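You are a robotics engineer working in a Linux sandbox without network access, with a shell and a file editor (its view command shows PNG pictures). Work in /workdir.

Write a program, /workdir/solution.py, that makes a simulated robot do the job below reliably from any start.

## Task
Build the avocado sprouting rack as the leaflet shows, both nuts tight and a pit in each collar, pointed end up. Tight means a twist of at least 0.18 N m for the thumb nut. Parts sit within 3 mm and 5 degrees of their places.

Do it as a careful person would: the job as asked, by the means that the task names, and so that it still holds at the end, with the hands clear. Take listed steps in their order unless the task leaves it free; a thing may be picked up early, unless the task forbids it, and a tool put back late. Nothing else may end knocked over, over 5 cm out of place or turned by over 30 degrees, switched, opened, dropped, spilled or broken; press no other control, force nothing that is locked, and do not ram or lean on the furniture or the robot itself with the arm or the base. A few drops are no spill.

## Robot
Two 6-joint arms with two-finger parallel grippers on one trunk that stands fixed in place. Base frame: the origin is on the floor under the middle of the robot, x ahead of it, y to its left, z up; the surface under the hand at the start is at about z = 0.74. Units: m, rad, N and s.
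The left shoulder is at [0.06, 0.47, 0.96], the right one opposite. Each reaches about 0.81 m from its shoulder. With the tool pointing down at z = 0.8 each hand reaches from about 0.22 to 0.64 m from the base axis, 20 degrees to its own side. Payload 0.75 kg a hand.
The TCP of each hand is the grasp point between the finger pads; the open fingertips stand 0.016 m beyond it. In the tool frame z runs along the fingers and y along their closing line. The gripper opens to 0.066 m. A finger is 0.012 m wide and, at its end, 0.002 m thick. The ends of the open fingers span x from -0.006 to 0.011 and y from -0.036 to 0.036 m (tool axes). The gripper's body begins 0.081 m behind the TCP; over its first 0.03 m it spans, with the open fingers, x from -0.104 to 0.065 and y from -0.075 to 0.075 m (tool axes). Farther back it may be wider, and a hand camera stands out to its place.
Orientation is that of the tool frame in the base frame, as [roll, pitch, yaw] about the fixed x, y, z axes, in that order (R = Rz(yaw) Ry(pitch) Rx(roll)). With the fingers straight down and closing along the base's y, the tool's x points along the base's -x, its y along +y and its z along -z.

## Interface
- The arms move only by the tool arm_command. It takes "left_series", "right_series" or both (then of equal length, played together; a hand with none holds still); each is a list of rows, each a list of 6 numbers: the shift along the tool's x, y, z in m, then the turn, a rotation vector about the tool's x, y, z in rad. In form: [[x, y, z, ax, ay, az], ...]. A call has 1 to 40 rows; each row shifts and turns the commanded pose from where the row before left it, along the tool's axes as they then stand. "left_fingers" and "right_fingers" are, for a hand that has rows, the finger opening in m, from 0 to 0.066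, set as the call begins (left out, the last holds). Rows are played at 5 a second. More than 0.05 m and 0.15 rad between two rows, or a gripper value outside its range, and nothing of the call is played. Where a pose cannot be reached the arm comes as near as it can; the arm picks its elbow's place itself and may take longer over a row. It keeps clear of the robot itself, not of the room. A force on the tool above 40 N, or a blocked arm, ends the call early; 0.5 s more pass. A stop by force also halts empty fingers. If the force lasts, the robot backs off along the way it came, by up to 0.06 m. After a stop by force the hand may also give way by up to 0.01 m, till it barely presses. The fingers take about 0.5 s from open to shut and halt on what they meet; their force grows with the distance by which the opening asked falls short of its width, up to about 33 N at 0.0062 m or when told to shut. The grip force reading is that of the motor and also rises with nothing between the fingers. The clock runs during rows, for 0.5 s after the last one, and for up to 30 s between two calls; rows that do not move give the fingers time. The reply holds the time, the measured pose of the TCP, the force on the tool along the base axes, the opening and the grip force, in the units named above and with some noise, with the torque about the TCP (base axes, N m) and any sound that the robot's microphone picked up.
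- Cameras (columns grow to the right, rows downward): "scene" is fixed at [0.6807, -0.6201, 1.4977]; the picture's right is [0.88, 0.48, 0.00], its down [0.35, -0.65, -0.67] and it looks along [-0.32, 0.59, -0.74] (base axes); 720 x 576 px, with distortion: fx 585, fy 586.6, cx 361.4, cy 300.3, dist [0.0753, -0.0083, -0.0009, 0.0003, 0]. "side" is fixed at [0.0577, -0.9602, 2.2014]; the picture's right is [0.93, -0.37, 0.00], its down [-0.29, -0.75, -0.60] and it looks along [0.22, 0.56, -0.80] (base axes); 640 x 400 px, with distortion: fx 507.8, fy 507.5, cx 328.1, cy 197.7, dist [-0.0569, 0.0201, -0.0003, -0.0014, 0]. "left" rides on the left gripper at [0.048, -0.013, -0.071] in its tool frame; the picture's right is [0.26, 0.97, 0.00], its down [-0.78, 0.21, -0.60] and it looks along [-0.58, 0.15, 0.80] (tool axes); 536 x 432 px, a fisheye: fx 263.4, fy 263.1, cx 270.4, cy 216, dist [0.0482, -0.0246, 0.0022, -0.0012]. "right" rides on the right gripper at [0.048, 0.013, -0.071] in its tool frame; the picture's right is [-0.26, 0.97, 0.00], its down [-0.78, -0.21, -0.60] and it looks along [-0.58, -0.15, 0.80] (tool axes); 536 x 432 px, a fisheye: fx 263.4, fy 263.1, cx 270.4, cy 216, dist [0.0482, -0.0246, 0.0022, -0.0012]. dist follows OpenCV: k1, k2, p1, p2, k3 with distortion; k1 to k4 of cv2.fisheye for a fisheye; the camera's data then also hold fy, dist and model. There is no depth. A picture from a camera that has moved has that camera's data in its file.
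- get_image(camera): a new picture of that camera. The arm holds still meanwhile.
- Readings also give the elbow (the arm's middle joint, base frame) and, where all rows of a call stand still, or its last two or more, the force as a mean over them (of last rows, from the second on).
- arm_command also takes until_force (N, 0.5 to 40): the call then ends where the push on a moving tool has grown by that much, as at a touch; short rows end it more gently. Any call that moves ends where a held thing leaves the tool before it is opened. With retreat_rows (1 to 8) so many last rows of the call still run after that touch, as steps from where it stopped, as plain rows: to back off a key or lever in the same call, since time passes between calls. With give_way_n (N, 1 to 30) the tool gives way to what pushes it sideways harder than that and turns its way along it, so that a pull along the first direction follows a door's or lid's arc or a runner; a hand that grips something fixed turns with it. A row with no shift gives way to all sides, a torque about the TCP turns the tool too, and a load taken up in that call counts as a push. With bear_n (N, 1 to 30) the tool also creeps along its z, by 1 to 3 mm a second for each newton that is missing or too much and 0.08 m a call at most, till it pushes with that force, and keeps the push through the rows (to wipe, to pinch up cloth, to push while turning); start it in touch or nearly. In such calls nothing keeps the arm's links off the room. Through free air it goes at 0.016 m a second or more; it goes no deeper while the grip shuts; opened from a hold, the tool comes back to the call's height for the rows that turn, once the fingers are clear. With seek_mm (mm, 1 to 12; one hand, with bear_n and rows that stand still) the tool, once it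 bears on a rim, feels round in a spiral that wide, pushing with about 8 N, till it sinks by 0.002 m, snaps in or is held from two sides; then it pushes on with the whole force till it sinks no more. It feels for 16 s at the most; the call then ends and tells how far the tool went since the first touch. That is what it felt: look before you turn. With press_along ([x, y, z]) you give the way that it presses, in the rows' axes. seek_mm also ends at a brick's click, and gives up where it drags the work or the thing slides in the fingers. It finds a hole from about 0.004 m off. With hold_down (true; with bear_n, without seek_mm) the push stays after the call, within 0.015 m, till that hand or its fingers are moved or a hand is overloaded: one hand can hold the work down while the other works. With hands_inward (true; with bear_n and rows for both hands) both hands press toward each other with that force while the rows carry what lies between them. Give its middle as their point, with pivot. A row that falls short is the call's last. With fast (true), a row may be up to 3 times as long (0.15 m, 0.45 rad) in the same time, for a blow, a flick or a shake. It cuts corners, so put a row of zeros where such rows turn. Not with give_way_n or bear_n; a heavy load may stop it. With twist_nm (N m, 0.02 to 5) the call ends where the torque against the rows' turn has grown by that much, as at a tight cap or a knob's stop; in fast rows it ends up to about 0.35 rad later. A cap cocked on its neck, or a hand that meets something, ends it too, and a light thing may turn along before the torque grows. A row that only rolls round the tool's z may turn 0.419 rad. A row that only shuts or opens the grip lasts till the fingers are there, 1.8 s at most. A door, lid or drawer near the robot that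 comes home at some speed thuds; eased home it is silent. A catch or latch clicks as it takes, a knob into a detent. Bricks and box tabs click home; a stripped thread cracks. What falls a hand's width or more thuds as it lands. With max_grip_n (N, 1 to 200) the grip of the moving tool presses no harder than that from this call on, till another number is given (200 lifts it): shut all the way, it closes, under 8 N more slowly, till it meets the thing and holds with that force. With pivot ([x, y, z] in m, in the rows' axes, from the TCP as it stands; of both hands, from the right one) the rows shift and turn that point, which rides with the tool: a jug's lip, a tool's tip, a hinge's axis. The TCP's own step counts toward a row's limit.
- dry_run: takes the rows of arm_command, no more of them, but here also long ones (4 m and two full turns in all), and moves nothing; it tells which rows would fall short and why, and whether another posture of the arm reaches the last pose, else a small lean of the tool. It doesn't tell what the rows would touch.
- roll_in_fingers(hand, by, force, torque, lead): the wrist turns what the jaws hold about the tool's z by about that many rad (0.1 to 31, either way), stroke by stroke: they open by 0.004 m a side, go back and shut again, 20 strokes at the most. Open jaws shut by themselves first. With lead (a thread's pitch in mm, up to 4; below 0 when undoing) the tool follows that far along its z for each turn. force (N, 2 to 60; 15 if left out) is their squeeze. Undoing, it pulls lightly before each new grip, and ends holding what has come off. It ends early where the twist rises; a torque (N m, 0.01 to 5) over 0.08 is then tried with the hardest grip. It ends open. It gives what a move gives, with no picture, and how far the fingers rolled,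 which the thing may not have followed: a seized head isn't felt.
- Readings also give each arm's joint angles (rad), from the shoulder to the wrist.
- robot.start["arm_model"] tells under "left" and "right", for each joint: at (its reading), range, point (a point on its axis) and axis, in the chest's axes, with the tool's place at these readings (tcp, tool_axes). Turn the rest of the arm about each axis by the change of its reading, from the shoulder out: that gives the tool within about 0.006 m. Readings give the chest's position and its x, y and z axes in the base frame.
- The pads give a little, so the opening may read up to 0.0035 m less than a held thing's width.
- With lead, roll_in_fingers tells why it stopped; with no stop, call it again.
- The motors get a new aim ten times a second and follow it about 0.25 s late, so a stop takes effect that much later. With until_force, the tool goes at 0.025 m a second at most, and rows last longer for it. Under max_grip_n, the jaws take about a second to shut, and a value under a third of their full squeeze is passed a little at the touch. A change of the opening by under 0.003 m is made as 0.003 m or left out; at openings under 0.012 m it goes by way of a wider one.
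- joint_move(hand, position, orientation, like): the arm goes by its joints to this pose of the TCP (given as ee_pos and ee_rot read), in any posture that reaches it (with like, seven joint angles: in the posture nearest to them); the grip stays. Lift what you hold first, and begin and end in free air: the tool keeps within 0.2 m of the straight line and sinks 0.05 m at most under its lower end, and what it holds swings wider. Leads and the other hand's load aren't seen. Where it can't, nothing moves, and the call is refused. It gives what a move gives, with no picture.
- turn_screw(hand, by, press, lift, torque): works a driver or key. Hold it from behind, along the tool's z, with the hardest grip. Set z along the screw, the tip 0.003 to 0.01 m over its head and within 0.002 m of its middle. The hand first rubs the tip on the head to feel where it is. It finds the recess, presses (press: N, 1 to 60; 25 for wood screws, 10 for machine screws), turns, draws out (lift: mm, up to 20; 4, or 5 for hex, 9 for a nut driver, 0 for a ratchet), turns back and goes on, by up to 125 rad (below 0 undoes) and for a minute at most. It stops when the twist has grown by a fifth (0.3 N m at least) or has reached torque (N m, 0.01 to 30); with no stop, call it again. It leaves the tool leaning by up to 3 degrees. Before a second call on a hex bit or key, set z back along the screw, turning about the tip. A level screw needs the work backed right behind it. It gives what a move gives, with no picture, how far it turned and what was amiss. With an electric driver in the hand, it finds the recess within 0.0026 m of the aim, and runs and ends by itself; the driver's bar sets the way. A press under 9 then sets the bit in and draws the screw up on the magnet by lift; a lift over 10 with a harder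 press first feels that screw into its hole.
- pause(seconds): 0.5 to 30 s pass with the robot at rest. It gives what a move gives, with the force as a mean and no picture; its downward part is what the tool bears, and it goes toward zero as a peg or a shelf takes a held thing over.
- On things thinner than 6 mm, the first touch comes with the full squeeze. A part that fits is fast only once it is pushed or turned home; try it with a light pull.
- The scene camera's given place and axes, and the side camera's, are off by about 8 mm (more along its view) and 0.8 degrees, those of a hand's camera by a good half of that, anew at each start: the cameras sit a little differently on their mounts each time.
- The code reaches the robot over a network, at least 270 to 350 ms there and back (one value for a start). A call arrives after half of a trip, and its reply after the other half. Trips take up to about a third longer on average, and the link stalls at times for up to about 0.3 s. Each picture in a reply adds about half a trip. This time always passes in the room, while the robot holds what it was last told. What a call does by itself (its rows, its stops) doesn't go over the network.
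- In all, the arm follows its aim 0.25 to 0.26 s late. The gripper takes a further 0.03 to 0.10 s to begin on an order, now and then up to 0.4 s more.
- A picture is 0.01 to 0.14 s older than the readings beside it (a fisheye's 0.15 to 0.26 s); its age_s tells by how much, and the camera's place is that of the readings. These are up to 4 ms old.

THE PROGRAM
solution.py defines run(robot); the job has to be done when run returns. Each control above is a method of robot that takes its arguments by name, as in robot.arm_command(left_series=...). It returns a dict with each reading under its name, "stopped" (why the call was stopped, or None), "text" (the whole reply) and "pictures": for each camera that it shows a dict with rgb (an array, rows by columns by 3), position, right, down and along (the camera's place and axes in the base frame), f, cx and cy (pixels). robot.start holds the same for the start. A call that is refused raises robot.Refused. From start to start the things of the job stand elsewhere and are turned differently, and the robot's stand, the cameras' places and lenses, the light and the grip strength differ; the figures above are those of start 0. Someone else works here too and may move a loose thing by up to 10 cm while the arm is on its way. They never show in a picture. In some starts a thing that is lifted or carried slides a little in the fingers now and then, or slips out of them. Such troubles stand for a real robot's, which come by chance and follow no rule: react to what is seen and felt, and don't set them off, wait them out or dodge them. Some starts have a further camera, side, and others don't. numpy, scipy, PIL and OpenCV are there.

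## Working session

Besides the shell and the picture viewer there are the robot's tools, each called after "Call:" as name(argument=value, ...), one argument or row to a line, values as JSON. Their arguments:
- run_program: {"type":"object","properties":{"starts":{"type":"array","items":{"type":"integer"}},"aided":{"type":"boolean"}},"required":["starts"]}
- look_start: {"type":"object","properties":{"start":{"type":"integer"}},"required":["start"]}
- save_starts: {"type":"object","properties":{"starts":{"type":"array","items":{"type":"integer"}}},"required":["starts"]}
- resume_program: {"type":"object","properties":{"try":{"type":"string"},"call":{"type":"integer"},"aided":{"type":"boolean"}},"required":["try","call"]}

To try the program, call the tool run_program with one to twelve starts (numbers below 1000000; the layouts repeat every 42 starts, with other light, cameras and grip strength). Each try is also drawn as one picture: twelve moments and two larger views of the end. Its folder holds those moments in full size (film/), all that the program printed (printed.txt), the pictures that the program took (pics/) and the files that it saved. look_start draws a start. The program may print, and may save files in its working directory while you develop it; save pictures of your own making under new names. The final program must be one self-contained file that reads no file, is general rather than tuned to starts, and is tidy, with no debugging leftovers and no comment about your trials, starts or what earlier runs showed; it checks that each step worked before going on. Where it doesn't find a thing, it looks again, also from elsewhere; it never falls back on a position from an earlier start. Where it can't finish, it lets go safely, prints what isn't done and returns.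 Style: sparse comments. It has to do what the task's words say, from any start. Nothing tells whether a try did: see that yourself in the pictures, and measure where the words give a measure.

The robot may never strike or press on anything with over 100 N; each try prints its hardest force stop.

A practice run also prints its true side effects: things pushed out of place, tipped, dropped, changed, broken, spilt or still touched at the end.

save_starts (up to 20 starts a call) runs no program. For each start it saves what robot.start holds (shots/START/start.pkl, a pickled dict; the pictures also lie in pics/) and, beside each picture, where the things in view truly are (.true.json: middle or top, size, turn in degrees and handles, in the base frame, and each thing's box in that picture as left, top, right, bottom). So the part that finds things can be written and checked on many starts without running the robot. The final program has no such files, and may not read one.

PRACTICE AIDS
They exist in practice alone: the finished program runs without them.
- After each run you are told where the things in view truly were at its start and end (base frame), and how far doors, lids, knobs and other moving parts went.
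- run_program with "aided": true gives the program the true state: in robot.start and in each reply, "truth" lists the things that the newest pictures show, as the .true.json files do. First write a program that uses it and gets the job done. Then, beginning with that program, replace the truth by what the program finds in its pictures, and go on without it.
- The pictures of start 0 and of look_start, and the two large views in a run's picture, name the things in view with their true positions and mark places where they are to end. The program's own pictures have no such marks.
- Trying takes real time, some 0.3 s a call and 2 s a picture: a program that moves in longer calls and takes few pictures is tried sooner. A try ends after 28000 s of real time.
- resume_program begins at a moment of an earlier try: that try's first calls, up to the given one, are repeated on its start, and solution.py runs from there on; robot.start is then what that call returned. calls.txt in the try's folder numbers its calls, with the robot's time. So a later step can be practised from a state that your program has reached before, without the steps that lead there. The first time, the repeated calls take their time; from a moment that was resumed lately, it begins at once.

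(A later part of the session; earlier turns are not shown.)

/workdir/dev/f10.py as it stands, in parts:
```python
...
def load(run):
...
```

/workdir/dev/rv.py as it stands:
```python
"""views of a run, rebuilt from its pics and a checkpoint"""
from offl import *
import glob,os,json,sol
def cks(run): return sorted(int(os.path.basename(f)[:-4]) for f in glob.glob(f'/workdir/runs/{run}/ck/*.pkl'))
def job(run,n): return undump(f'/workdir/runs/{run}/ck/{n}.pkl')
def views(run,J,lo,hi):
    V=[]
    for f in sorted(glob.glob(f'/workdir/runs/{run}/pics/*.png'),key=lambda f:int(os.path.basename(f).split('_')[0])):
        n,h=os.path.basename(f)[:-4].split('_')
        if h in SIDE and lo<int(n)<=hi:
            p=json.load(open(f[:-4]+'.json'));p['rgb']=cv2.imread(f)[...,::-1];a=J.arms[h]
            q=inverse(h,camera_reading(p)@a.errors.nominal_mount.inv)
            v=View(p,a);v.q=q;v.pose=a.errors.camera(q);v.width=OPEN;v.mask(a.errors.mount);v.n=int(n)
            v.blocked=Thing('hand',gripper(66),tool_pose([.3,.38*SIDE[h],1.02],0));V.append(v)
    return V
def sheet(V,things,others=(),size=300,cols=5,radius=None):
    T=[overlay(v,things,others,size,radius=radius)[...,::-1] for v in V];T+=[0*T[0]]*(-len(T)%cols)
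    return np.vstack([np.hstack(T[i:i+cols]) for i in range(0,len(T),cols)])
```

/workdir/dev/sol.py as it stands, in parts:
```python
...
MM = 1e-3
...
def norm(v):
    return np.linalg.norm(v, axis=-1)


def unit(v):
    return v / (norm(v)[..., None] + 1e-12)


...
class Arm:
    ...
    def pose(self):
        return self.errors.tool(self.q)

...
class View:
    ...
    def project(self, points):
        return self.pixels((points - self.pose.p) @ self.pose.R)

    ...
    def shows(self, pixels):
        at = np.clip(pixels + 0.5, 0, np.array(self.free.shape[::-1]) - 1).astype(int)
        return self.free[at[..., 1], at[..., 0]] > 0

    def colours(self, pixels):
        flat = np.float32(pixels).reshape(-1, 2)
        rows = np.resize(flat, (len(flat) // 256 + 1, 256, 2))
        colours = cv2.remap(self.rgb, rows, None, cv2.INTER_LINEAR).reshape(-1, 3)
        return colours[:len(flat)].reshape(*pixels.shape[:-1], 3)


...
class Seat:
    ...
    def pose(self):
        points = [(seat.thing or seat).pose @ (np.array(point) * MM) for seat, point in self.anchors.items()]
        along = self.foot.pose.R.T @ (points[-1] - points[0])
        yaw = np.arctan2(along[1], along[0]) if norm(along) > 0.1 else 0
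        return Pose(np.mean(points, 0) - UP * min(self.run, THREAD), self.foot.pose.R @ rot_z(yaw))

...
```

Call:
run_program(
  starts=[20,21,22,23,24,25,26,27,28,29,30,31],
  aided=false,
)

```text
start 20: the program ran to its end; ended at 1969 s after 887 calls; force stops 0; side effects: none; picture: runs/034_start20/film.png
truly, at the start (base frame, m): slate rack base middle [0.463, 0.013, 0.751], turned 100.0 degrees; walnut rail middle [0.592, 0.015, 0.746], turned -92.0 degrees; rack post middle [0.44, -0.243, 0.797], turned -88.0 degrees; rack post middle [0.443, -0.323, 0.797], turned -88.0 degrees; glass vase middle [0.52, -0.237, 0.799], turned 2.0 degrees; yellow pit collar middle [0.55, 0.284, 0.754], turned 3.0 degrees; avocado pit middle [0.392, 0.36, 0.766], turned 3.0 degrees; glass vase middle [0.523, -0.322, 0.799], turned 2.0 degrees; blue pit collar middle [0.386, 0.275, 0.754], turned 3.0 degrees; avocado pit middle [0.467, 0.365, 0.766], turned 3.0 degrees; glass vase middle [0.605, -0.234, 0.799], turned 2.0 degrees; white pit collar middle [0.631, 0.305, 0.754], turned -146.0 degrees; avocado pit middle [0.541, 0.369, 0.766], turned 3.0 degrees; glass vase middle [0.608, -0.319, 0.799], turned 2.0 degrees; red pit collar middle [0.468, 0.28, 0.754], turned 3.0 degrees; avocado pit middle [0.616, 0.373, 0.766], turned 3.0 degrees
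truly, at the end (base frame, m): slate rack base middle [0.463, 0.013, 0.751], turned 100.0 degrees; walnut rail middle [0.462, 0.014, 0.828], turned -80.0 degrees; rack post middle [0.435, 0.163, 0.795], turned 8.0 degrees; rack post middle [0.49, -0.136, 0.795], turned -82.0 degrees; glass vase middle [0.445, 0.11, 0.811], turned 72.0 degrees; yellow pit collar middle [0.446, 0.11, 0.868], turned -29.0 degrees; avocado pit middle [0.469, -0.02, 0.889], turned -93.0 degrees; glass vase middle [0.469, -0.019, 0.811], turned 43.0 degrees; blue pit collar middle [0.457, 0.044, 0.868], turned 30.0 degrees; avocado pit middle [0.457, 0.044, 0.889], turned -45.0 degrees; glass vase middle [0.457, 0.045, 0.811], turned 43.0 degrees; white pit collar middle [0.469, -0.02, 0.868], turned -150.0 degrees; avocado pit middle [0.446, 0.11, 0.889], turned -31.0 degrees; glass vase middle [0.481, -0.083, 0.811], turned 34.0 degrees; red pit collar middle [0.48, -0.083, 0.868], turned 74.0 degrees; avocado pit middle [0.48, -0.083, 0.889], turned -91.0 degrees
The rack is built.

start 21: the program ran to its end; ended at 2203 s after 933 calls; force stops 0; side effects: none; picture: runs/034_start21/film.png
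truly, at the start (base frame, m): slate rack base middle [0.387, -0.125, 0.751], turned -94.0 degrees; walnut rail middle [0.555, -0.131, 0.746], turned -92.0 degrees; rack post middle [0.368, -0.382, 0.797], turned -89.0 degrees; rack post middle [0.369, -0.462, 0.797], turned -89.0 degrees; glass vase middle [0.448, -0.379, 0.799], turned 1.0 degrees; yellow pit collar middle [0.494, 0.146, 0.754], turned -1.0 degrees; avocado pit middle [0.342, 0.233, 0.766], turned -1.0 degrees; glass vase middle [0.449, -0.464, 0.799], turned 1.0 degrees; blue pit collar middle [0.33, 0.148, 0.754], turned -1.0 degrees; avocado pit middle [0.417, 0.232, 0.766], turned -1.0 degrees; glass vase middle [0.533, -0.378, 0.799], turned 1.0 degrees; white pit collar middle [0.576, 0.144, 0.754], turned -1.0 degrees; avocado pit middle [0.492, 0.231, 0.766], turned -1.0 degrees; glass vase middle [0.534, -0.463, 0.799], turned 1.0 degrees; red pit collar middle [0.412, 0.147, 0.754], turned -1.0 degrees; avocado pit middle [0.567, 0.23, 0.766], turned -1.0 degrees
truly, at the end (base frame, m): slate rack base middle [0.387, -0.126, 0.751], turned -94.0 degrees; walnut rail middle [0.387, -0.126, 0.828], turned -94.0 degrees; rack post middle [0.398, 0.026, 0.795], turned -6.0 degrees; rack post middle [0.375, -0.278, 0.795], turned -97.0 degrees; glass vase middle [0.394, -0.027, 0.811], turned 40.0 degrees; yellow pit collar middle [0.394, -0.028, 0.868], turned -9.0 degrees; avocado pit middle [0.385, -0.158, 0.889], turned -52.0 degrees; glass vase middle [0.385, -0.159, 0.811], turned 43.0 degrees; blue pit collar middle [0.389, -0.094, 0.868], turned -79.0 degrees; avocado pit middle [0.389, -0.094, 0.889], turned -107.0 degrees; glass vase middle [0.389, -0.094, 0.811], turned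 39.0 degrees; white pit collar middle [0.385, -0.158, 0.868], turned -61.0 degrees; avocado pit middle [0.394, -0.028, 0.889], turned -50.0 degrees; glass vase middle [0.38, -0.224, 0.811], turned 42.0 degrees; red pit collar middle [0.38, -0.224, 0.868], turned -63.0 degrees; avocado pit middle [0.38, -0.224, 0.889], turned -65.0 degrees
Trouble: the rail is not where it should be.
The rack is built.

start 22: the program ran to its end; ended at 2408 s after 1099 calls; force stops 0; side effects: none; picture: runs/034_start22/film.png
truly, at the start (base frame, m): slate rack base middle [0.448, -0.136, 0.751], turned 94.0 degrees; walnut rail middle [0.552, -0.134, 0.746], turned -92.0 degrees; rack post middle [0.384, -0.402, 0.797], turned -91.0 degrees; rack post middle [0.383, -0.482, 0.797], turned -91.0 degrees; glass vase middle [0.464, -0.4, 0.799], turned -1.0 degrees; yellow pit collar middle [0.499, 0.138, 0.754], turned 4.0 degrees; avocado pit middle [0.34, 0.213, 0.766], turned 4.0 degrees; glass vase middle [0.463, -0.485, 0.799], turned -1.0 degrees; blue pit collar middle [0.335, 0.127, 0.754], turned 4.0 degrees; avocado pit middle [0.415, 0.218, 0.766], turned 4.0 degrees; glass vase middle [0.574, -0.399, 0.799], turned 168.0 degrees; white pit collar middle [0.59, 0.111, 0.754], turned 39.0 degrees; avocado pit middle [0.49, 0.222, 0.766], turned 4.0 degrees; glass vase middle [0.548, -0.486, 0.799], turned -1.0 degrees; red pit collar middle [0.417, 0.133, 0.754], turned 4.0 degrees; avocado pit middle [0.565, 0.227, 0.766], turned 4.0 degrees
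truly, at the end (base frame, m): slate rack base middle [0.448, -0.136, 0.751], turned 94.0 degrees; walnut rail middle [0.448, -0.136, 0.828], turned -86.0 degrees; rack post middle [0.437, 0.015, 0.795], turned 3.0 degrees; rack post middle [0.46, -0.287, 0.795], turned -87.0 degrees; glass vase middle [0.441, -0.037, 0.811], turned 70.0 degrees; yellow pit collar middle [0.441, -0.036, 0.868], turned -52.0 degrees; avocado pit middle [0.441, -0.036, 0.889], turned -64.0 degrees; glass vase middle [0.452, -0.169, 0.811], turned 52.0 degrees; blue pit collar middle [0.447, -0.101, 0.868], turned -7.0 degrees; avocado pit middle [0.447, -0.101, 0.889], turned -52.0 degrees; glass vase middle [0.447, -0.102, 0.811], turned -151.0 degrees; white pit collar middle [0.452, -0.169, 0.868], turned -10.0 degrees; avocado pit middle [0.452, -0.169, 0.889], turned -41.0 degrees; glass vase middle [0.456, -0.235, 0.811], turned 57.0 degrees; red pit collar middle [0.455, -0.236, 0.868], turned 12.0 degrees; avocado pit middle [0.455, -0.236, 0.889], turned -22.0 degrees
Trouble: the post does not go in.
Trouble: the red collar is not where it should be.
The rack is built.

start 23: the program ran to its end; ended at 2076 s after 920 calls; force stops 0; side effects: none; picture: runs/034_start23/film.png
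truly, at the start (base frame, m): slate rack base middle [0.508, -0.026, 0.751], turned -92.0 degrees; walnut rail middle [0.623, -0.04, 0.746], turned -90.0 degrees; rack post middle [0.474, -0.299, 0.797], turned -91.0 degrees; rack post middle [0.473, -0.379, 0.797], turned -91.0 degrees; glass vase middle [0.554, -0.298, 0.799], turned -1.0 degrees; yellow pit collar middle [0.583, 0.244, 0.754], turned -64.0 degrees; avocado pit middle [0.432, 0.313, 0.766], turned 2.0 degrees; glass vase middle [0.553, -0.383, 0.799], turned -1.0 degrees; blue pit collar middle [0.425, 0.228, 0.754], turned 2.0 degrees; avocado pit middle [0.507, 0.316, 0.766], turned 2.0 degrees; glass vase middle [0.639, -0.298, 0.799], turned -1.0 degrees; white pit collar middle [0.691, 0.232, 0.754], turned -71.0 degrees; avocado pit middle [0.582, 0.319, 0.766], turned 2.0 degrees; glass vase middle [0.638, -0.383, 0.799], turned -1.0 degrees; red pit collar middle [0.507, 0.231, 0.754], turned 2.0 degrees; avocado pit middle [0.657, 0.321, 0.766], turned 2.0 degrees
truly, at the end (base frame, m): slate rack base middle [0.507, -0.027, 0.751], turned -92.0 degrees; walnut rail middle [0.508, -0.027, 0.828], turned -93.0 degrees; rack post middle [0.514, 0.125, 0.796], turned 85.0 degrees; rack post middle [0.501, -0.179, 0.796], turned -95.0 degrees; glass vase middle [0.512, 0.072, 0.811], turned 58.0 degrees; yellow pit collar middle [0.512, 0.072, 0.868], turned -96.0 degrees; avocado pit middle [0.507, -0.06, 0.889], turned -86.0 degrees; glass vase middle [0.507, -0.06, 0.811], turned 30.0 degrees; blue pit collar middle [0.508, 0.005, 0.868], turned -74.0 degrees; avocado pit middle [0.508, 0.005, 0.889], turned -73.0 degrees; glass vase middle [0.508, 0.006, 0.811], turned 52.0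 degrees; white pit collar middle [0.507, -0.06, 0.868], turned -132.0 degrees; avocado pit middle [0.512, 0.072, 0.889], turned -27.0 degrees; glass vase middle [0.503, -0.127, 0.811], turned 44.0 degrees; red pit collar middle [0.502, -0.127, 0.868], turned -45.0 degrees; avocado pit middle [0.502, -0.127, 0.889], turned -55.0 degrees
The rack is built.

start 24: the program ran to its end; ended at 2140 s after 982 calls; force stops 0; side effects: none; picture: runs/034_start24/film.png
truly, at the start (base frame, m): slate rack base middle [0.443, -0.07, 0.751], turned -89.0 degrees; walnut rail middle [0.555, -0.09, 0.746], turned -94.0 degrees; rack post middle [0.39, -0.335, 0.797], turned -92.0 degrees; rack post middle [0.388, -0.415, 0.797], turned -92.0 degrees; glass vase middle [0.47, -0.335, 0.799], turned -2.0 degrees; yellow pit collar middle [0.477, 0.183, 0.754], turned -4.0 degrees; avocado pit middle [0.329, 0.278, 0.766], turned -4.0 degrees; glass vase middle [0.467, -0.42, 0.799], turned -2.0 degrees; blue pit collar middle [0.313, 0.194, 0.754], turned -4.0 degrees; avocado pit middle [0.404, 0.273, 0.766], turned -4.0 degrees; glass vase middle [0.531, -0.322, 0.799], turned -171.0 degrees; white pit collar middle [0.559, 0.178, 0.754], turned -4.0 degrees; avocado pit middle [0.479, 0.268, 0.766], turned -4.0 degrees; glass vase middle [0.552, -0.422, 0.799], turned -2.0 degrees; red pit collar middle [0.395, 0.188, 0.754], turned -4.0 degrees; avocado pit middle [0.554, 0.263, 0.766], turned -4.0 degrees
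truly, at the end (base frame, m): slate rack base middle [0.443, -0.07, 0.751], turned -89.0 degrees; walnut rail middle [0.444, -0.07, 0.828], turned -89.0 degrees; rack post middle [0.44, 0.082, 0.795], turned 0.0 degrees; rack post middle [0.447, -0.222, 0.795], turned -91.0 degrees; glass vase middle [0.443, -0.037, 0.811], turned 13.0 degrees; yellow pit collar middle [0.442, 0.029, 0.868], turned -4.0 degrees; avocado pit middle [0.445, -0.169, 0.889], turned -77.0 degrees; glass vase middle [0.444, -0.102, 0.811], turned 46.0 degrees; blue pit collar middle [0.444, -0.036, 0.868], turned 41.0 degrees; avocado pit middle [0.444, -0.102, 0.889], turned -61.0 degrees; glass vase middle [0.441, 0.029, 0.811], turned -158.0 degrees; white pit collar middle [0.444, -0.102, 0.868], turned -61.0 degrees; avocado pit middle [0.444, -0.036, 0.889], turned -91.0 degrees; glass vase middle [0.445, -0.17, 0.811], turned 34.0 degrees; red pit collar middle [0.445, -0.169, 0.868], turned -61.0 degrees; avocado pit middle [0.442, 0.029, 0.889], turned -31.0 degrees
The rack is built.

start 25: the program ran to its end; ended at 2192 s after 933 calls; force stops 0; side effects: none; picture: runs/034_start25/film.png
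truly, at the start (base frame, m): slate rack base middle [0.405, -0.077, 0.751], turned -90.0 degrees; walnut rail middle [0.537, -0.061, 0.746], turned 79.0 degrees; rack post middle [0.358, -0.35, 0.797], turned -89.0 degrees; rack post middle [0.359, -0.43, 0.797], turned -89.0 degrees; glass vase middle [0.438, -0.347, 0.799], turned 1.0 degrees; yellow pit collar middle [0.48, 0.193, 0.754], turned 0.0 degrees; avocado pit middle [0.327, 0.277, 0.766], turned 0.0 degrees; glass vase middle [0.439, -0.432, 0.799], turned 1.0 degrees; blue pit collar middle [0.316, 0.192, 0.754], turned 0.0 degrees; avocado pit middle [0.402, 0.278, 0.766], turned 0.0 degrees; glass vase middle [0.513, -0.333, 0.799], turned -88.0 degrees; white pit collar middle [0.582, 0.176, 0.754], turned -12.0 degrees; avocado pit middle [0.477, 0.278, 0.766], turned 0.0 degrees; glass vase middle [0.524, -0.431, 0.799], turned 1.0 degrees; red pit collar middle [0.398, 0.193, 0.754], turned 0.0 degrees; avocado pit middle [0.552, 0.278, 0.766], turned 0.0 degrees
truly, at the end (base frame, m): slate rack base middle [0.406, -0.076, 0.751], turned -90.0 degrees; walnut rail middle [0.406, -0.077, 0.828], turned 90.0 degrees; rack post middle [0.404, 0.075, 0.795], turned 89.0 degrees; rack post middle [0.407, -0.228, 0.795], turned -92.0 degrees; glass vase middle [0.406, 0.023, 0.811], turned 11.0 degrees; yellow pit collar middle [0.406, 0.022, 0.868], turned -21.0 degrees; avocado pit middle [0.406, 0.022, 0.889], turned 41.0 degrees; glass vase middle [0.406, -0.11, 0.811], turned 46.0 degrees; blue pit collar middle [0.407, -0.043, 0.868], turned 39.0 degrees; avocado pit middle [0.406, -0.044, 0.889], turned -72.0 degrees; glass vase middle [0.406, -0.043, 0.811], turned -63.0 degrees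; white pit collar middle [0.407, -0.11, 0.868], turned -73.0 degrees; avocado pit middle [0.407, -0.11, 0.889], turned 15.0 degrees; glass vase middle [0.407, -0.175, 0.811], turned 39.0 degrees; red pit collar middle [0.408, -0.175, 0.868], turned -39.0 degrees; avocado pit middle [0.408, -0.175, 0.889], turned -112.0 degrees
Trouble: the red collar is not where it should be.
The rack is built.

start 26: the program ran to its end; ended at 1995 s after 941 calls; force stops 0; side effects: none; picture: runs/034_start26/film.png
truly, at the start (base frame, m): slate rack base middle [0.433, -0.089, 0.751], turned -86.0 degrees; walnut rail middle [0.565, -0.092, 0.746], turned -93.0 degrees; rack post middle [0.401, -0.341, 0.797], turned -92.0 degrees; rack post middle [0.398, -0.421, 0.797], turned -92.0 degrees; glass vase middle [0.481, -0.341, 0.799], turned -2.0 degrees; yellow pit collar middle [0.484, 0.177, 0.754], turned 3.0 degrees; avocado pit middle [0.327, 0.254, 0.766], turned 3.0 degrees; glass vase middle [0.478, -0.426, 0.799], turned -2.0 degrees; blue pit collar middle [0.32, 0.169, 0.754], turned 3.0 degrees; avocado pit middle [0.402, 0.258, 0.766], turned 3.0 degrees; glass vase middle [0.579, -0.32, 0.799], turned 84.0 degrees; white pit collar middle [0.586, 0.173, 0.754], turned 41.0 degrees; avocado pit middle [0.476, 0.261, 0.766], turned 3.0 degrees; glass vase middle [0.563, -0.429, 0.799], turned -2.0 degrees; red pit collar middle [0.402, 0.173, 0.754], turned 3.0 degrees; avocado pit middle [0.551, 0.265, 0.766], turned 3.0 degrees
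truly, at the end (base frame, m): slate rack base middle [0.433, -0.088, 0.751], turned -86.0 degrees; walnut rail middle [0.433, -0.088, 0.828], turned -86.0 degrees; rack post middle [0.423, 0.063, 0.795], turned 92.0 degrees; rack post middle [0.443, -0.24, 0.795], turned -88.0 degrees; glass vase middle [0.427, 0.011, 0.811], turned 14.0 degrees; yellow pit collar middle [0.428, 0.011, 0.868], turned -12.0 degrees; avocado pit middle [0.428, 0.01, 0.889], turned -21.0 degrees; glass vase middle [0.435, -0.12, 0.811], turned 48.0 degrees; blue pit collar middle [0.432, -0.056, 0.868], turned 49.0 degrees; avocado pit middle [0.432, -0.056, 0.889], turned -82.0 degrees; glass vase middle [0.431, -0.055, 0.811], turned 119.0 degrees; white pit collar middle [0.436, -0.119, 0.868], turned -17.0 degrees; avocado pit middle [0.436, -0.119, 0.889], turned -38.0 degrees; glass vase middle [0.439, -0.187, 0.811], turned 50.0 degrees; red pit collar middle [0.439, -0.188, 0.868], turned -22.0 degrees; avocado pit middle [0.439, -0.188, 0.889], turned -69.0 degrees
The rack is built.

start 27: the program ran to its end; ended at 1890 s after 833 calls; force stops 0; side effects: none; picture: runs/034_start27/film.png
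truly, at the start (base frame, m): slate rack base middle [0.437, -0.063, 0.751], turned 77.0 degrees; walnut rail middle [0.607, -0.062, 0.746], turned -73.0 degrees; rack post middle [0.441, -0.333, 0.797], turned -92.0 degrees; rack post middle [0.438, -0.413, 0.797], turned -92.0 degrees; glass vase middle [0.521, -0.333, 0.799], turned -2.0 degrees; yellow pit collar middle [0.523, 0.201, 0.754], turned -4.0 degrees; avocado pit middle [0.375, 0.295, 0.766], turned -4.0 degrees; glass vase middle [0.518, -0.418, 0.799], turned -2.0 degrees; blue pit collar middle [0.359, 0.211, 0.754], turned -4.0 degrees; avocado pit middle [0.45, 0.291, 0.766], turned -4.0 degrees; glass vase middle [0.606, -0.335, 0.799], turned -2.0 degrees; white pit collar middle [0.605, 0.196, 0.754], turned -4.0 degrees; avocado pit middle [0.525, 0.286, 0.766], turned -4.0 degrees; glass vase middle [0.603, -0.42, 0.799], turned -2.0 degrees; red pit collar middle [0.441, 0.206, 0.754], turned -4.0 degrees; avocado pit middle [0.6, 0.281, 0.766], turned -4.0 degrees
truly, at the end (base frame, m): slate rack base middle [0.438, -0.063, 0.751], turned 77.0 degrees; walnut rail middle [0.438, -0.063, 0.828], turned -103.0 degrees; rack post middle [0.471, 0.085, 0.795], turned 76.0 degrees; rack post middle [0.404, -0.211, 0.795], turned -15.0 degrees; glass vase middle [0.459, 0.035, 0.811], turned 63.0 degrees; yellow pit collar middle [0.459, 0.035, 0.868], turned -14.0 degrees; avocado pit middle [0.459, 0.035, 0.889], turned -72.0 degrees; glass vase middle [0.43, -0.094, 0.811], turned 47.0 degrees; blue pit collar middle [0.445, -0.03, 0.868], turned 28.0 degrees; avocado pit middle [0.445, -0.03, 0.889], turned 13.0 degrees; glass vase middle [0.445, -0.03, 0.811], turned 47.0 degrees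; white pit collar middle [0.43, -0.094, 0.868], turned -87.0 degrees; avocado pit middle [0.431, -0.094, 0.889], turned -10.0 degrees; glass vase middle [0.415, -0.159, 0.811], turned 31.0 degrees; red pit collar middle [0.415, -0.16, 0.868], turned -68.0 degrees; avocado pit middle [0.415, -0.16, 0.889], turned -104.0 degrees
The rack is built.

start 28: the program ran to its end; ended at 2402 s after 1086 calls; force stops 0; side effects: none; picture: runs/034_start28/film.png
truly, at the start (base frame, m): slate rack base middle [0.447, -0.019, 0.751], turned -86.0 degrees; walnut rail middle [0.565, -0.009, 0.746], turned 84.0 degrees; rack post middle [0.387, -0.277, 0.797], turned -93.0 degrees; rack post middle [0.383, -0.357, 0.797], turned -93.0 degrees; glass vase middle [0.467, -0.279, 0.799], turned -3.0 degrees; yellow pit collar middle [0.478, 0.253, 0.754], turned -2.0 degrees; avocado pit middle [0.328, 0.344, 0.766], turned -2.0 degrees; glass vase middle [0.463, -0.364, 0.799], turned -3.0 degrees; blue pit collar middle [0.314, 0.259, 0.754], turned -2.0 degrees; avocado pit middle [0.403, 0.341, 0.766], turned -2.0 degrees; glass vase middle [0.575, -0.297, 0.799], turned -86.0 degrees; white pit collar middle [0.578, 0.229, 0.754], turned 114.0 degrees; avocado pit middle [0.477, 0.338, 0.766], turned -2.0 degrees; glass vase middle [0.547, -0.369, 0.799], turned -3.0 degrees; red pit collar middle [0.396, 0.256, 0.754], turned -2.0 degrees; avocado pit middle [0.552, 0.335, 0.766], turned -2.0 degrees
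truly, at the end (base frame, m): slate rack base middle [0.447, -0.019, 0.751], turned -86.0 degrees; walnut rail middle [0.447, -0.019, 0.828], turned 94.0 degrees; rack post middle [0.437, 0.133, 0.795], turned 2.0 degrees; rack post middle [0.456, -0.171, 0.795], turned 1.0 degrees; glass vase middle [0.44, 0.08, 0.811], turned 72.0 degrees; yellow pit collar middle [0.439, 0.08, 0.868], turned -55.0 degrees; avocado pit middle [0.453, -0.119, 0.889], turned -13.0 degrees; glass vase middle [0.448, -0.052, 0.811], turned 24.0 degrees; blue pit collar middle [0.444, 0.014, 0.868], turned 63.0 degrees; avocado pit middle [0.447, -0.051, 0.889], turned 17.0 degrees; glass vase middle [0.445, 0.014, 0.811], turned -63.0 degrees; white pit collar middle [0.447, -0.052, 0.868], turned 38.0 degrees; avocado pit middle [0.444, 0.014, 0.889], turned -44.0 degrees; glass vase middle [0.452, -0.118, 0.811], turned 47.0 degrees; red pit collar middle [0.453, -0.119, 0.868], turned 17.0 degrees; avocado pit middle [0.439, 0.08, 0.889], turned -47.0 degrees
Trouble: the post does not go in.
Trouble: the nut is not where it should be.
The rack is built.

start 29: the program ran to its end; ended at 2163 s after 959 calls; force stops 0; side effects: none; picture: runs/034_start29/film.png
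truly, at the start (base frame, m): slate rack base middle [0.483, -0.131, 0.751], turned -93.0 degrees; walnut rail middle [0.603, -0.134, 0.746], turned -86.0 degrees; rack post middle [0.432, -0.386, 0.797], turned -90.0 degrees; rack post middle [0.432, -0.466, 0.797], turned -90.0 degrees; glass vase middle [0.512, -0.383, 0.799], turned 0.0 degrees; yellow pit collar middle [0.521, 0.155, 0.754], turned 97.0 degrees; avocado pit middle [0.36, 0.221, 0.766], turned 2.0 degrees; glass vase middle [0.512, -0.468, 0.799], turned 0.0 degrees; blue pit collar middle [0.353, 0.135, 0.754], turned 2.0 degrees; avocado pit middle [0.435, 0.224, 0.766], turned 2.0 degrees; glass vase middle [0.597, -0.383, 0.799], turned 0.0 degrees; white pit collar middle [0.598, 0.146, 0.754], turned 2.0 degrees; avocado pit middle [0.509, 0.227, 0.766], turned 2.0 degrees; glass vase middle [0.597, -0.468, 0.799], turned 0.0 degrees; red pit collar middle [0.435, 0.139, 0.754], turned 2.0 degrees; avocado pit middle [0.584, 0.23, 0.766], turned 2.0 degrees
truly, at the end (base frame, m): slate rack base middle [0.484, -0.131, 0.751], turned -93.0 degrees; walnut rail middle [0.484, -0.131, 0.828], turned -93.0 degrees; rack post middle [0.492, 0.021, 0.795], turned 84.0 degrees; rack post middle [0.475, -0.282, 0.795], turned -95.0 degrees; glass vase middle [0.49, -0.032, 0.811], turned 22.0 degrees; yellow pit collar middle [0.49, -0.031, 0.868], turned 118.0 degrees; avocado pit middle [0.479, -0.23, 0.889], turned -90.0 degrees; glass vase middle [0.482, -0.164, 0.811], turned 42.0 degrees; blue pit collar middle [0.487, -0.097, 0.868], turned -13.0 degrees; avocado pit middle [0.483, -0.163, 0.889], turned -47.0 degrees; glass vase middle [0.486, -0.098, 0.811], turned 32.0 degrees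; white pit collar middle [0.483, -0.163, 0.868], turned -31.0 degrees; avocado pit middle [0.487, -0.097, 0.889], turned -46.0 degrees; glass vase middle [0.478, -0.229, 0.811], turned 38.0 degrees; red pit collar middle [0.479, -0.23, 0.868], turned -38.0 degrees; avocado pit middle [0.491, -0.031, 0.889], turned -49.0 degrees
The rack is built.

start 30: the program ran to its end; ended at 2150 s after 958 calls; force stops 0; side effects: none; picture: runs/034_start30/film.png
truly, at the start (base frame, m): slate rack base middle [0.392, 0.011, 0.751], turned -92.0 degrees; walnut rail middle [0.554, 0.045, 0.746], turned -71.0 degrees; rack post middle [0.396, -0.252, 0.797], turned -89.0 degrees; rack post middle [0.397, -0.332, 0.797], turned -89.0 degrees; glass vase middle [0.476, -0.248, 0.799], turned 1.0 degrees; yellow pit collar middle [0.494, 0.298, 0.754], turned 2.0 degrees; avocado pit middle [0.337, 0.377, 0.766], turned 2.0 degrees; glass vase middle [0.477, -0.333, 0.799], turned 1.0 degrees; blue pit collar middle [0.33, 0.291, 0.754], turned 2.0 degrees; avocado pit middle [0.412, 0.38, 0.766], turned 2.0 degrees; glass vase middle [0.561, -0.247, 0.799], turned 1.0 degrees; white pit collar middle [0.575, 0.301, 0.754], turned 2.0 degrees; avocado pit middle [0.487, 0.383, 0.766], turned 2.0 degrees; glass vase middle [0.562, -0.332, 0.799], turned 1.0 degrees; red pit collar middle [0.412, 0.295, 0.754], turned 2.0 degrees; avocado pit middle [0.562, 0.386, 0.766], turned 2.0 degrees
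truly, at the end (base frame, m): slate rack base middle [0.392, 0.01, 0.751], turned -92.0 degrees; walnut rail middle [0.393, 0.01, 0.828], turned -92.0 degrees; rack post middle [0.397, 0.162, 0.796], turned 87.0 degrees; rack post middle [0.388, -0.142, 0.796], turned -4.0 degrees; glass vase middle [0.396, 0.109, 0.811], turned 68.0 degrees; yellow pit collar middle [0.395, 0.11, 0.868], turned -36.0 degrees; avocado pit middle [0.392, -0.022, 0.889], turned 151.0 degrees; glass vase middle [0.392, -0.022, 0.811], turned 42.0 degrees; blue pit collar middle [0.392, 0.042, 0.868], turned -25.0 degrees; avocado pit middle [0.392, 0.042, 0.889], turned 51.0 degrees; glass vase middle [0.393, 0.042, 0.811], turned 36.0 degrees; white pit collar middle [0.393, -0.022, 0.868], turned -61.0 degrees; avocado pit middle [0.395, 0.11, 0.889], turned -30.0 degrees; glass vase middle [0.39, -0.089, 0.811], turned 30.0 degrees; red pit collar middle [0.391, -0.09, 0.868], turned 64.0 degrees; avocado pit middle [0.391, -0.09, 0.889], turned -14.0 degrees
The rack is built.

start 31: the program ran to its end; ended at 2296 s after 981 calls; force stops 0; side effects: none; picture: runs/034_start31/film.png
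truly, at the start (base frame, m): slate rack base middle [0.463, -0.077, 0.751], turned -110.0 degrees; walnut rail middle [0.619, -0.073, 0.746], turned -92.0 degrees; rack post middle [0.426, -0.348, 0.797], turned -85.0 degrees; rack post middle [0.433, -0.428, 0.797], turned -85.0 degrees; glass vase middle [0.505, -0.339, 0.799], turned 5.0 degrees; yellow pit collar middle [0.557, 0.181, 0.754], turned -4.0 degrees; avocado pit middle [0.41, 0.276, 0.766], turned -4.0 degrees; glass vase middle [0.513, -0.423, 0.799], turned 5.0 degrees; blue pit collar middle [0.393, 0.192, 0.754], turned -4.0 degrees; avocado pit middle [0.485, 0.271, 0.766], turned -4.0 degrees; glass vase middle [0.59, -0.331, 0.799], turned 5.0 degrees; white pit collar middle [0.64, 0.165, 0.754], turned -178.0 degrees; avocado pit middle [0.56, 0.266, 0.766], turned -4.0 degrees; glass vase middle [0.598, -0.416, 0.799], turned 5.0 degrees; red pit collar middle [0.475, 0.187, 0.754], turned -4.0 degrees; avocado pit middle [0.634, 0.26, 0.766], turned -4.0 degrees
truly, at the end (base frame, m): slate rack base middle [0.472, -0.079, 0.751], turned -113.0 degrees; walnut rail middle [0.472, -0.078, 0.828], turned -113.0 degrees; rack post middle [0.531, 0.061, 0.795], turned -24.0 degrees; rack post middle [0.412, -0.218, 0.795], turned -26.0 degrees; glass vase middle [0.511, 0.013, 0.811], turned 81.0 degrees; yellow pit collar middle [0.511, 0.014, 0.868], turned 10.0 degrees; avocado pit middle [0.457, -0.11, 0.889], turned -27.0 degrees; glass vase middle [0.458, -0.109, 0.811], turned 27.0 degrees; blue pit collar middle [0.486, -0.047, 0.868], turned -27.0 degrees; avocado pit middle [0.485, -0.047, 0.889], turned 20.0 degrees; glass vase middle [0.485, -0.048, 0.811], turned 46.0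 degrees; white pit collar middle [0.457, -0.11, 0.868], turned 171.0 degrees; avocado pit middle [0.511, 0.014, 0.889], turned 15.0 degrees; glass vase middle [0.432, -0.169, 0.811], turned 42.0 degrees; red pit collar middle [0.432, -0.169, 0.868], turned -36.0 degrees; avocado pit middle [0.432, -0.169, 0.889], turned -78.0 degrees
Trouble: the nut is not where it should be.
The rack is built.
```

View /workdir/runs/034_start20/film.png

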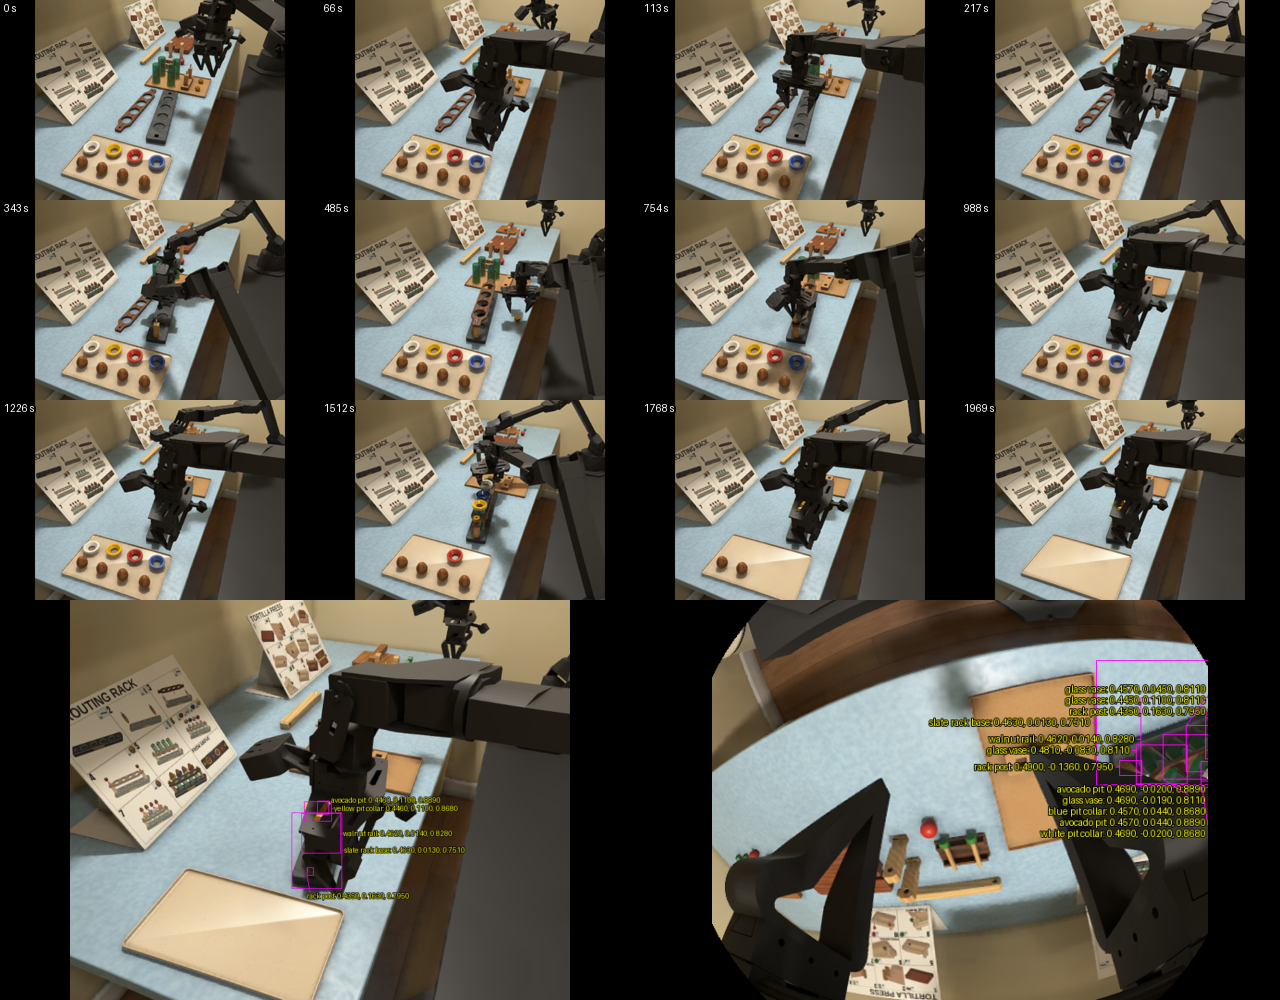

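```bash
cd /workdir; ls runs | tail -13; ls runs/034_start20/film; python3 - <<'E'
import json,glob
for f in sorted(glob.glob('shots/*/pics/000_scene.true.json'),key=lambda f:int(f.split('/')[1])):
    T=json.load(open(f));t=[t for t in T['things'] if 'base' in t['name']][0];r=[t for t in T['things'] if 'rail' in t['name']][0];print(f.split('/')[1],t['yaw'],r['yaw'],end=' | ')
print();print(list(T));print(t)
E
```

```text
033_start61
034_start20
034_start21
034_start22
034_start23
034_start24
034_start25
034_start26
034_start27
034_start28
034_start29
034_start30
034_start31
00_0s.png
01_66s.png
02_113s.png
03_217s.png
04_343s.png
05_485s.png
06_754s.png
07_988s.png
08_1226s.png
09_1512s.png
10_1768s.png
11_1969s.png
0 -93.0 -79.0 | 1 -91.0 -90.0 | 2 -88.0 -91.0 | 3 -91.0 -80.0 | 4 -95.0 -87.0 | 5 -88.0 -91.0 | 6 -100.0 -95.0 | 7 -85.0 -108.0 | 8 -87.0 -94.0 | 9 -86.0 -90.0 | 10 -102.0 -93.0 | 11 -83.0 -80.0 | 12 -97.0 -92.0 | 13 -89.0 -93.0 | 14 -88.0 -87.0 | 15 -86.0 -90.0 | 16 -86.0 -96.0 | 17 -82.0 -85.0 | 18 -90.0 -90.0 | 19 -92.0 -98.0 | 
['time_s', 'things']
{'name': 'slate rack base', 'centre': [0.502, -0.113, 0.751], 'size': [0.345, 0.078, 0.022], 'yaw': -92.0, 'tilt': 0, 'foot_top_z': [0.74, 0.762], 'box': [304, 247, 408, 409]}
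```

```bash
cd /workdir; ls *.png tmp/*.png 2>/dev/null | head -30; ls runs/034_start20/pics/*.png | head -40 | xargs -n1 basename | tr '\n' ' '; python3 - <<'E'
import cv2,glob,numpy as np
F=sorted(glob.glob('runs/034_start20/pics/*.png'),key=lambda f:int(f.split('/')[-1].split('_')[0]))
F=[f for f in F if 'left' in f or 'right' in f][2:26]
T=[]
for f in F:
    im=cv2.imread(f);im=cv2.resize(im,(268,216));cv2.putText(im,f.split('/')[-1][:-4],(4,18),0,.5,(0,255,255),1);T.append(im)
cv2.imwrite('tmp/a.png',np.vstack([np.hstack(T[i:i+6]) for i in range(0,24,6)]))
E
```

```text
tmp/a.png
tmp/b.png
tmp/leaf.png
tmp/leafs.png
tmp/m_a.png
tmp/m_b.png
tmp/m_c.png
000_left.png 000_right.png 000_scene.png 000_side.png 006_right.png 009_right.png 011_right.png 014_right.png 016_right.png 019_right.png 021_right.png 024_right.png 026_right.png 029_right.png 031_right.png 034_right.png 037_right.png 040_right.png 042_right.png 045_right.png 049_left.png 052_left.png 054_left.png 057_left.png 059_left.png 062_left.png 064_left.png 067_left.png 069_left.png 072_left.png 074_left.png 077_left.png 079_left.png 082_left.png 084_left.png 087_left.png 091_right.png 102_right.png 111_right.png 115_left.png 
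```

View /workdir/tmp/a.png

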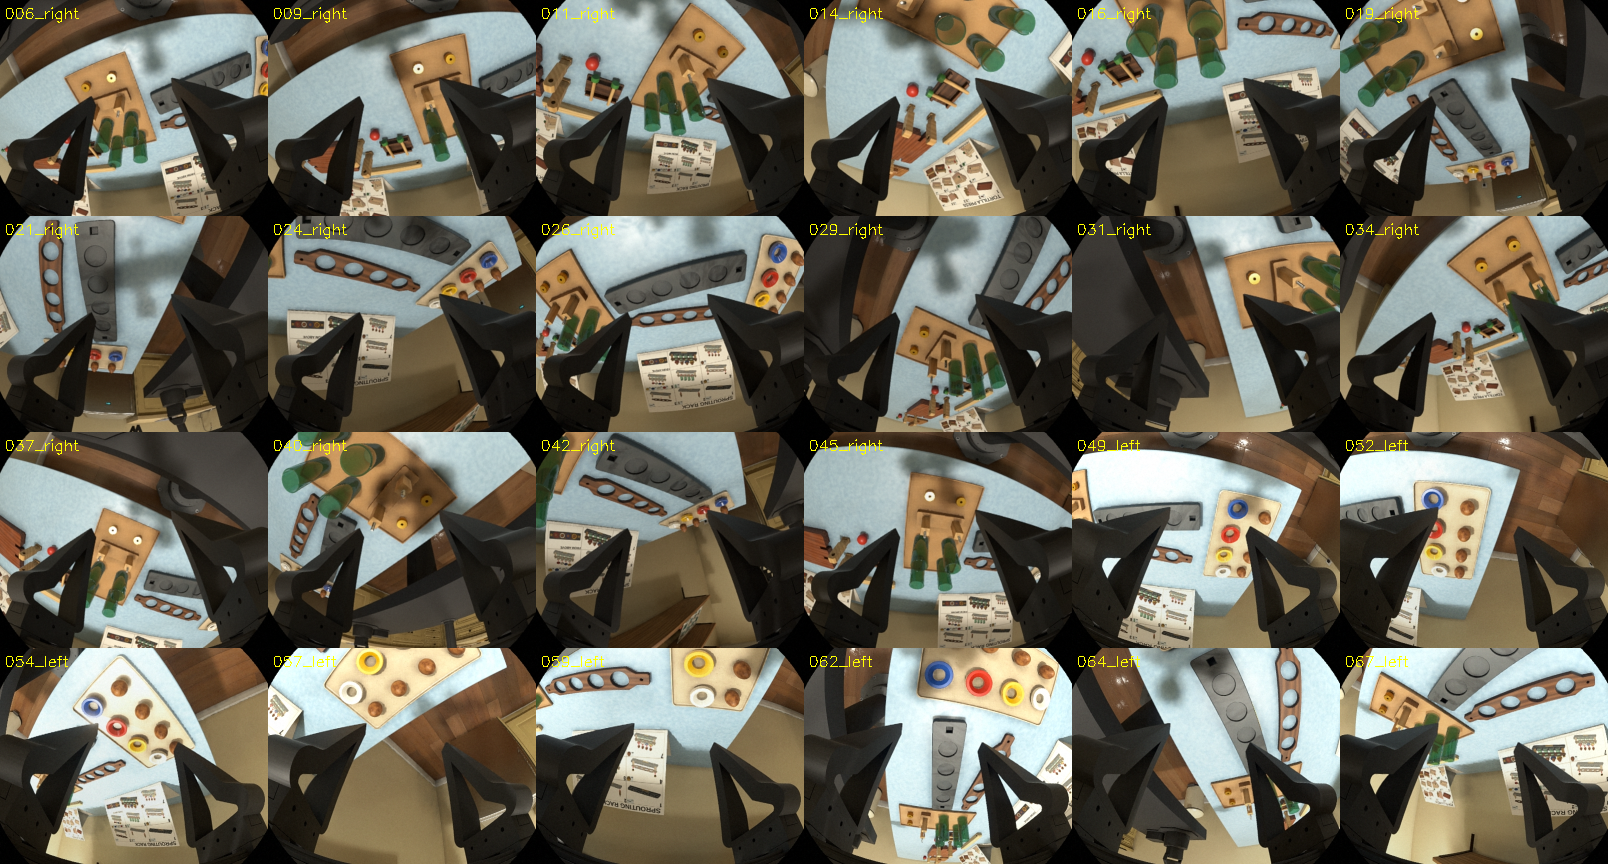

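View /workdir/tmp/leaf.png

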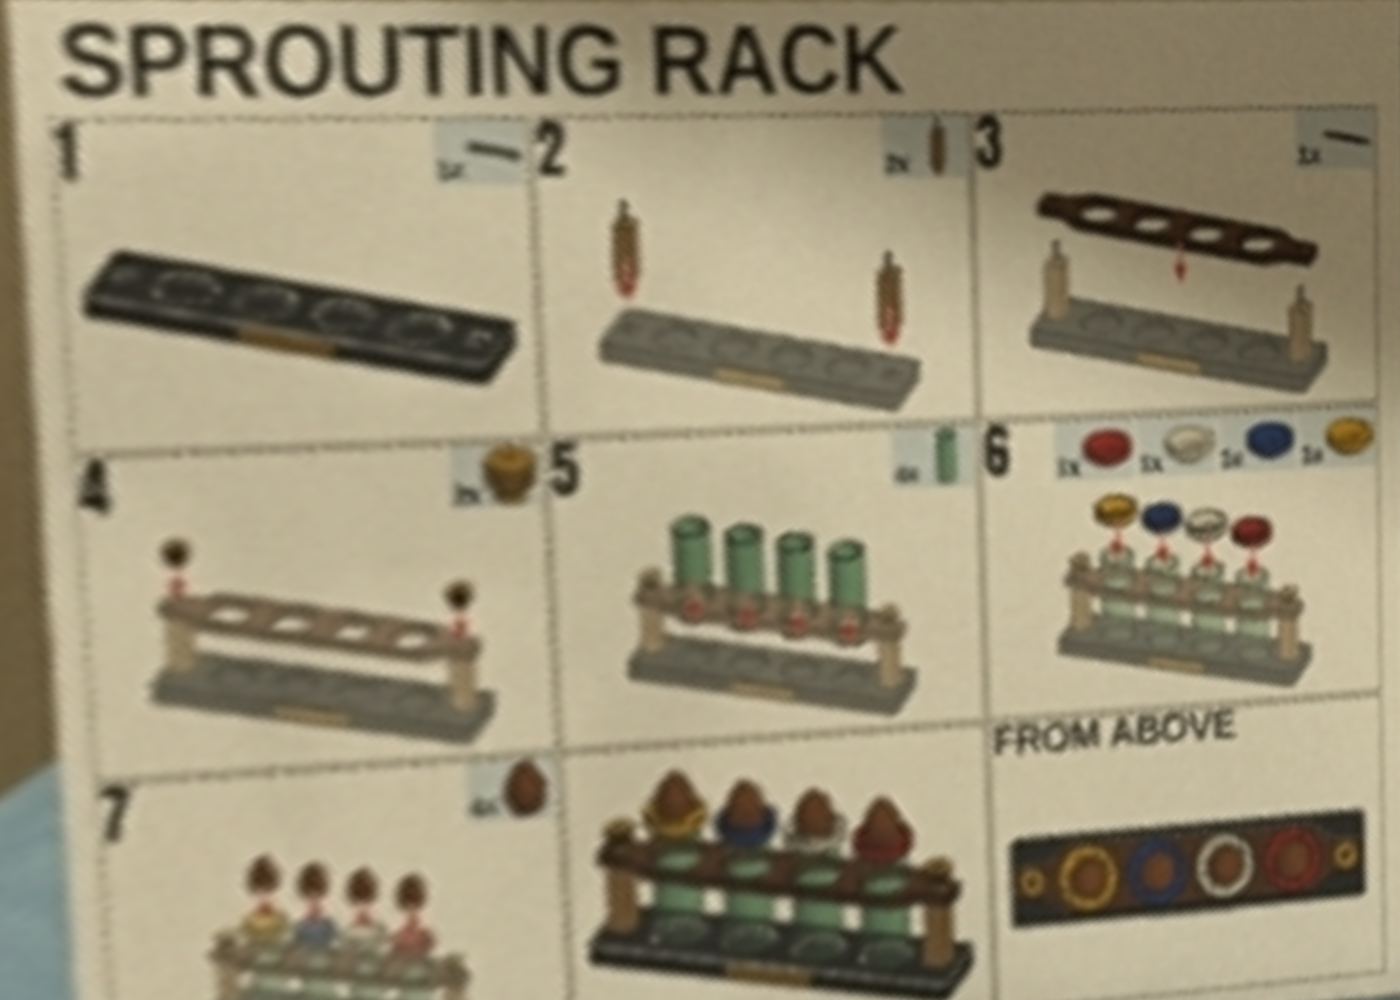

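```bash
cd /workdir; python3 - <<'E'
import cv2,glob,numpy as np
T=[]
for s in (20,21,22,23,27,31):
    F=sorted(glob.glob(f'runs/034_start{s}/pics/*.png'),key=lambda f:int(f.split('/')[-1].split('_')[0]))
    F=[f for f in F if 'left' in f or 'right' in f][2:]
    im=cv2.imread(F[8])[30:330];cv2.putText(im,str(s),(4,18),0,.6,(0,255,255),2);T.append(im)
cv2.imwrite('tmp/b.png',np.vstack([np.hstack(T[:3]),np.hstack(T[3:])]))
E
```

```text
(no output)
```

View /workdir/tmp/b.png

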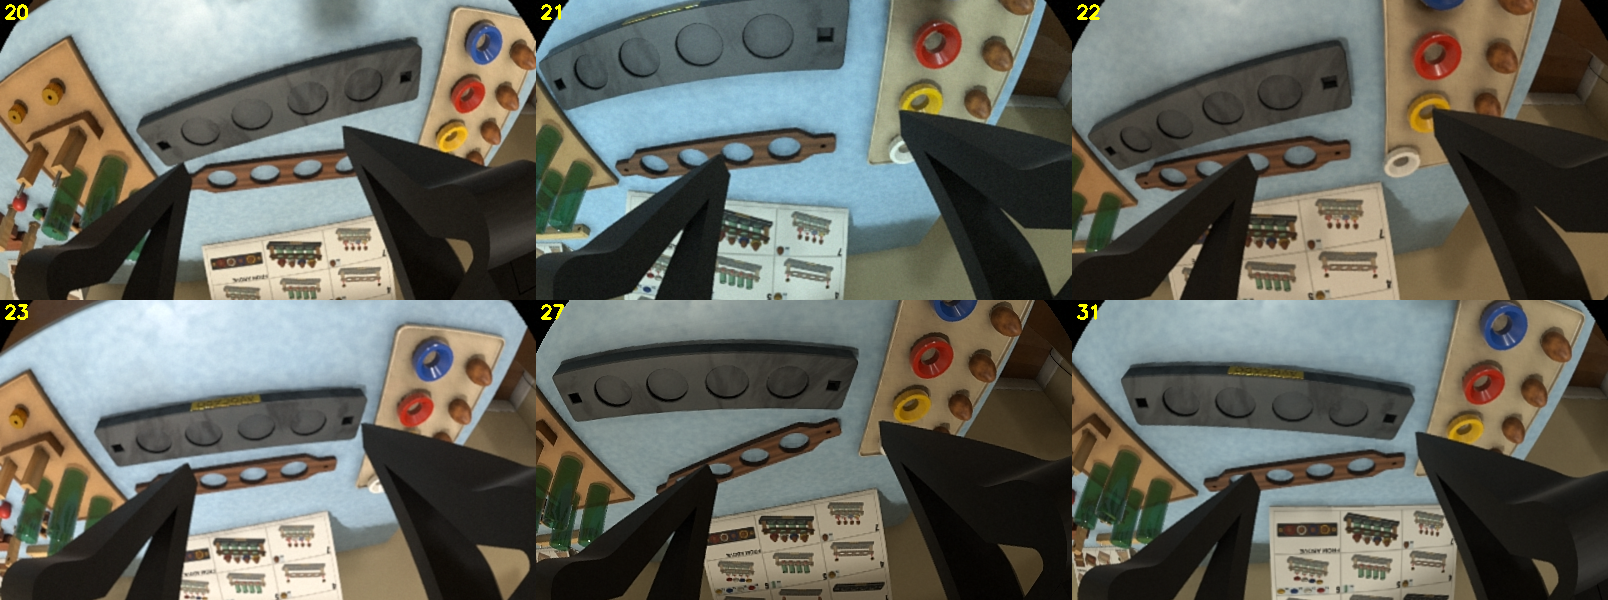

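```bash
cd /workdir
cat > dev/g22.py <<'E'
from rv import *
rows=[];tones=[]
for run in [f'034_start{s}' for s in range(20,32)]:
    c=cks(run);J=job(run,c[1]);V=views(run,J,0,90);B=J.scene.base
    x,z=np.meshgrid(np.arange(-60,60,.5),np.arange(26,-6,-.5));T=[]
    for s in (-1,1):
        P=B.pose@(np.dstack([x,0*x+39*s,z])*MM);c0=P[32,120];n=B.pose.R[:,1]*s
        W=sorted([v for v in V if v.shows(v.project(P[16:48:8,60:180:20])).all()],key=lambda v:-(unit(v.pose.p-c0)@n)/norm(v.pose.p-c0))[:3]
        for v in W:
            f=unit(v.pose.p-c0)@n;im=np.uint8(255*(v.colours(v.project(P))/255)**.7)[...,::-1].copy();cv2.putText(im,f'{run[-2:]} {f:.2f}',(2,12),0,.4,(0,255,255),1);T.append(im*np.uint8(f>0))
        T+=[0*T[0]]*(3-len(W))
    rows.append(np.hstack(T))
cv2.imwrite('/workdir/tmp/a.png',np.vstack(rows))
E
cd dev; python3 g22.py
```

```text
(no output)
```

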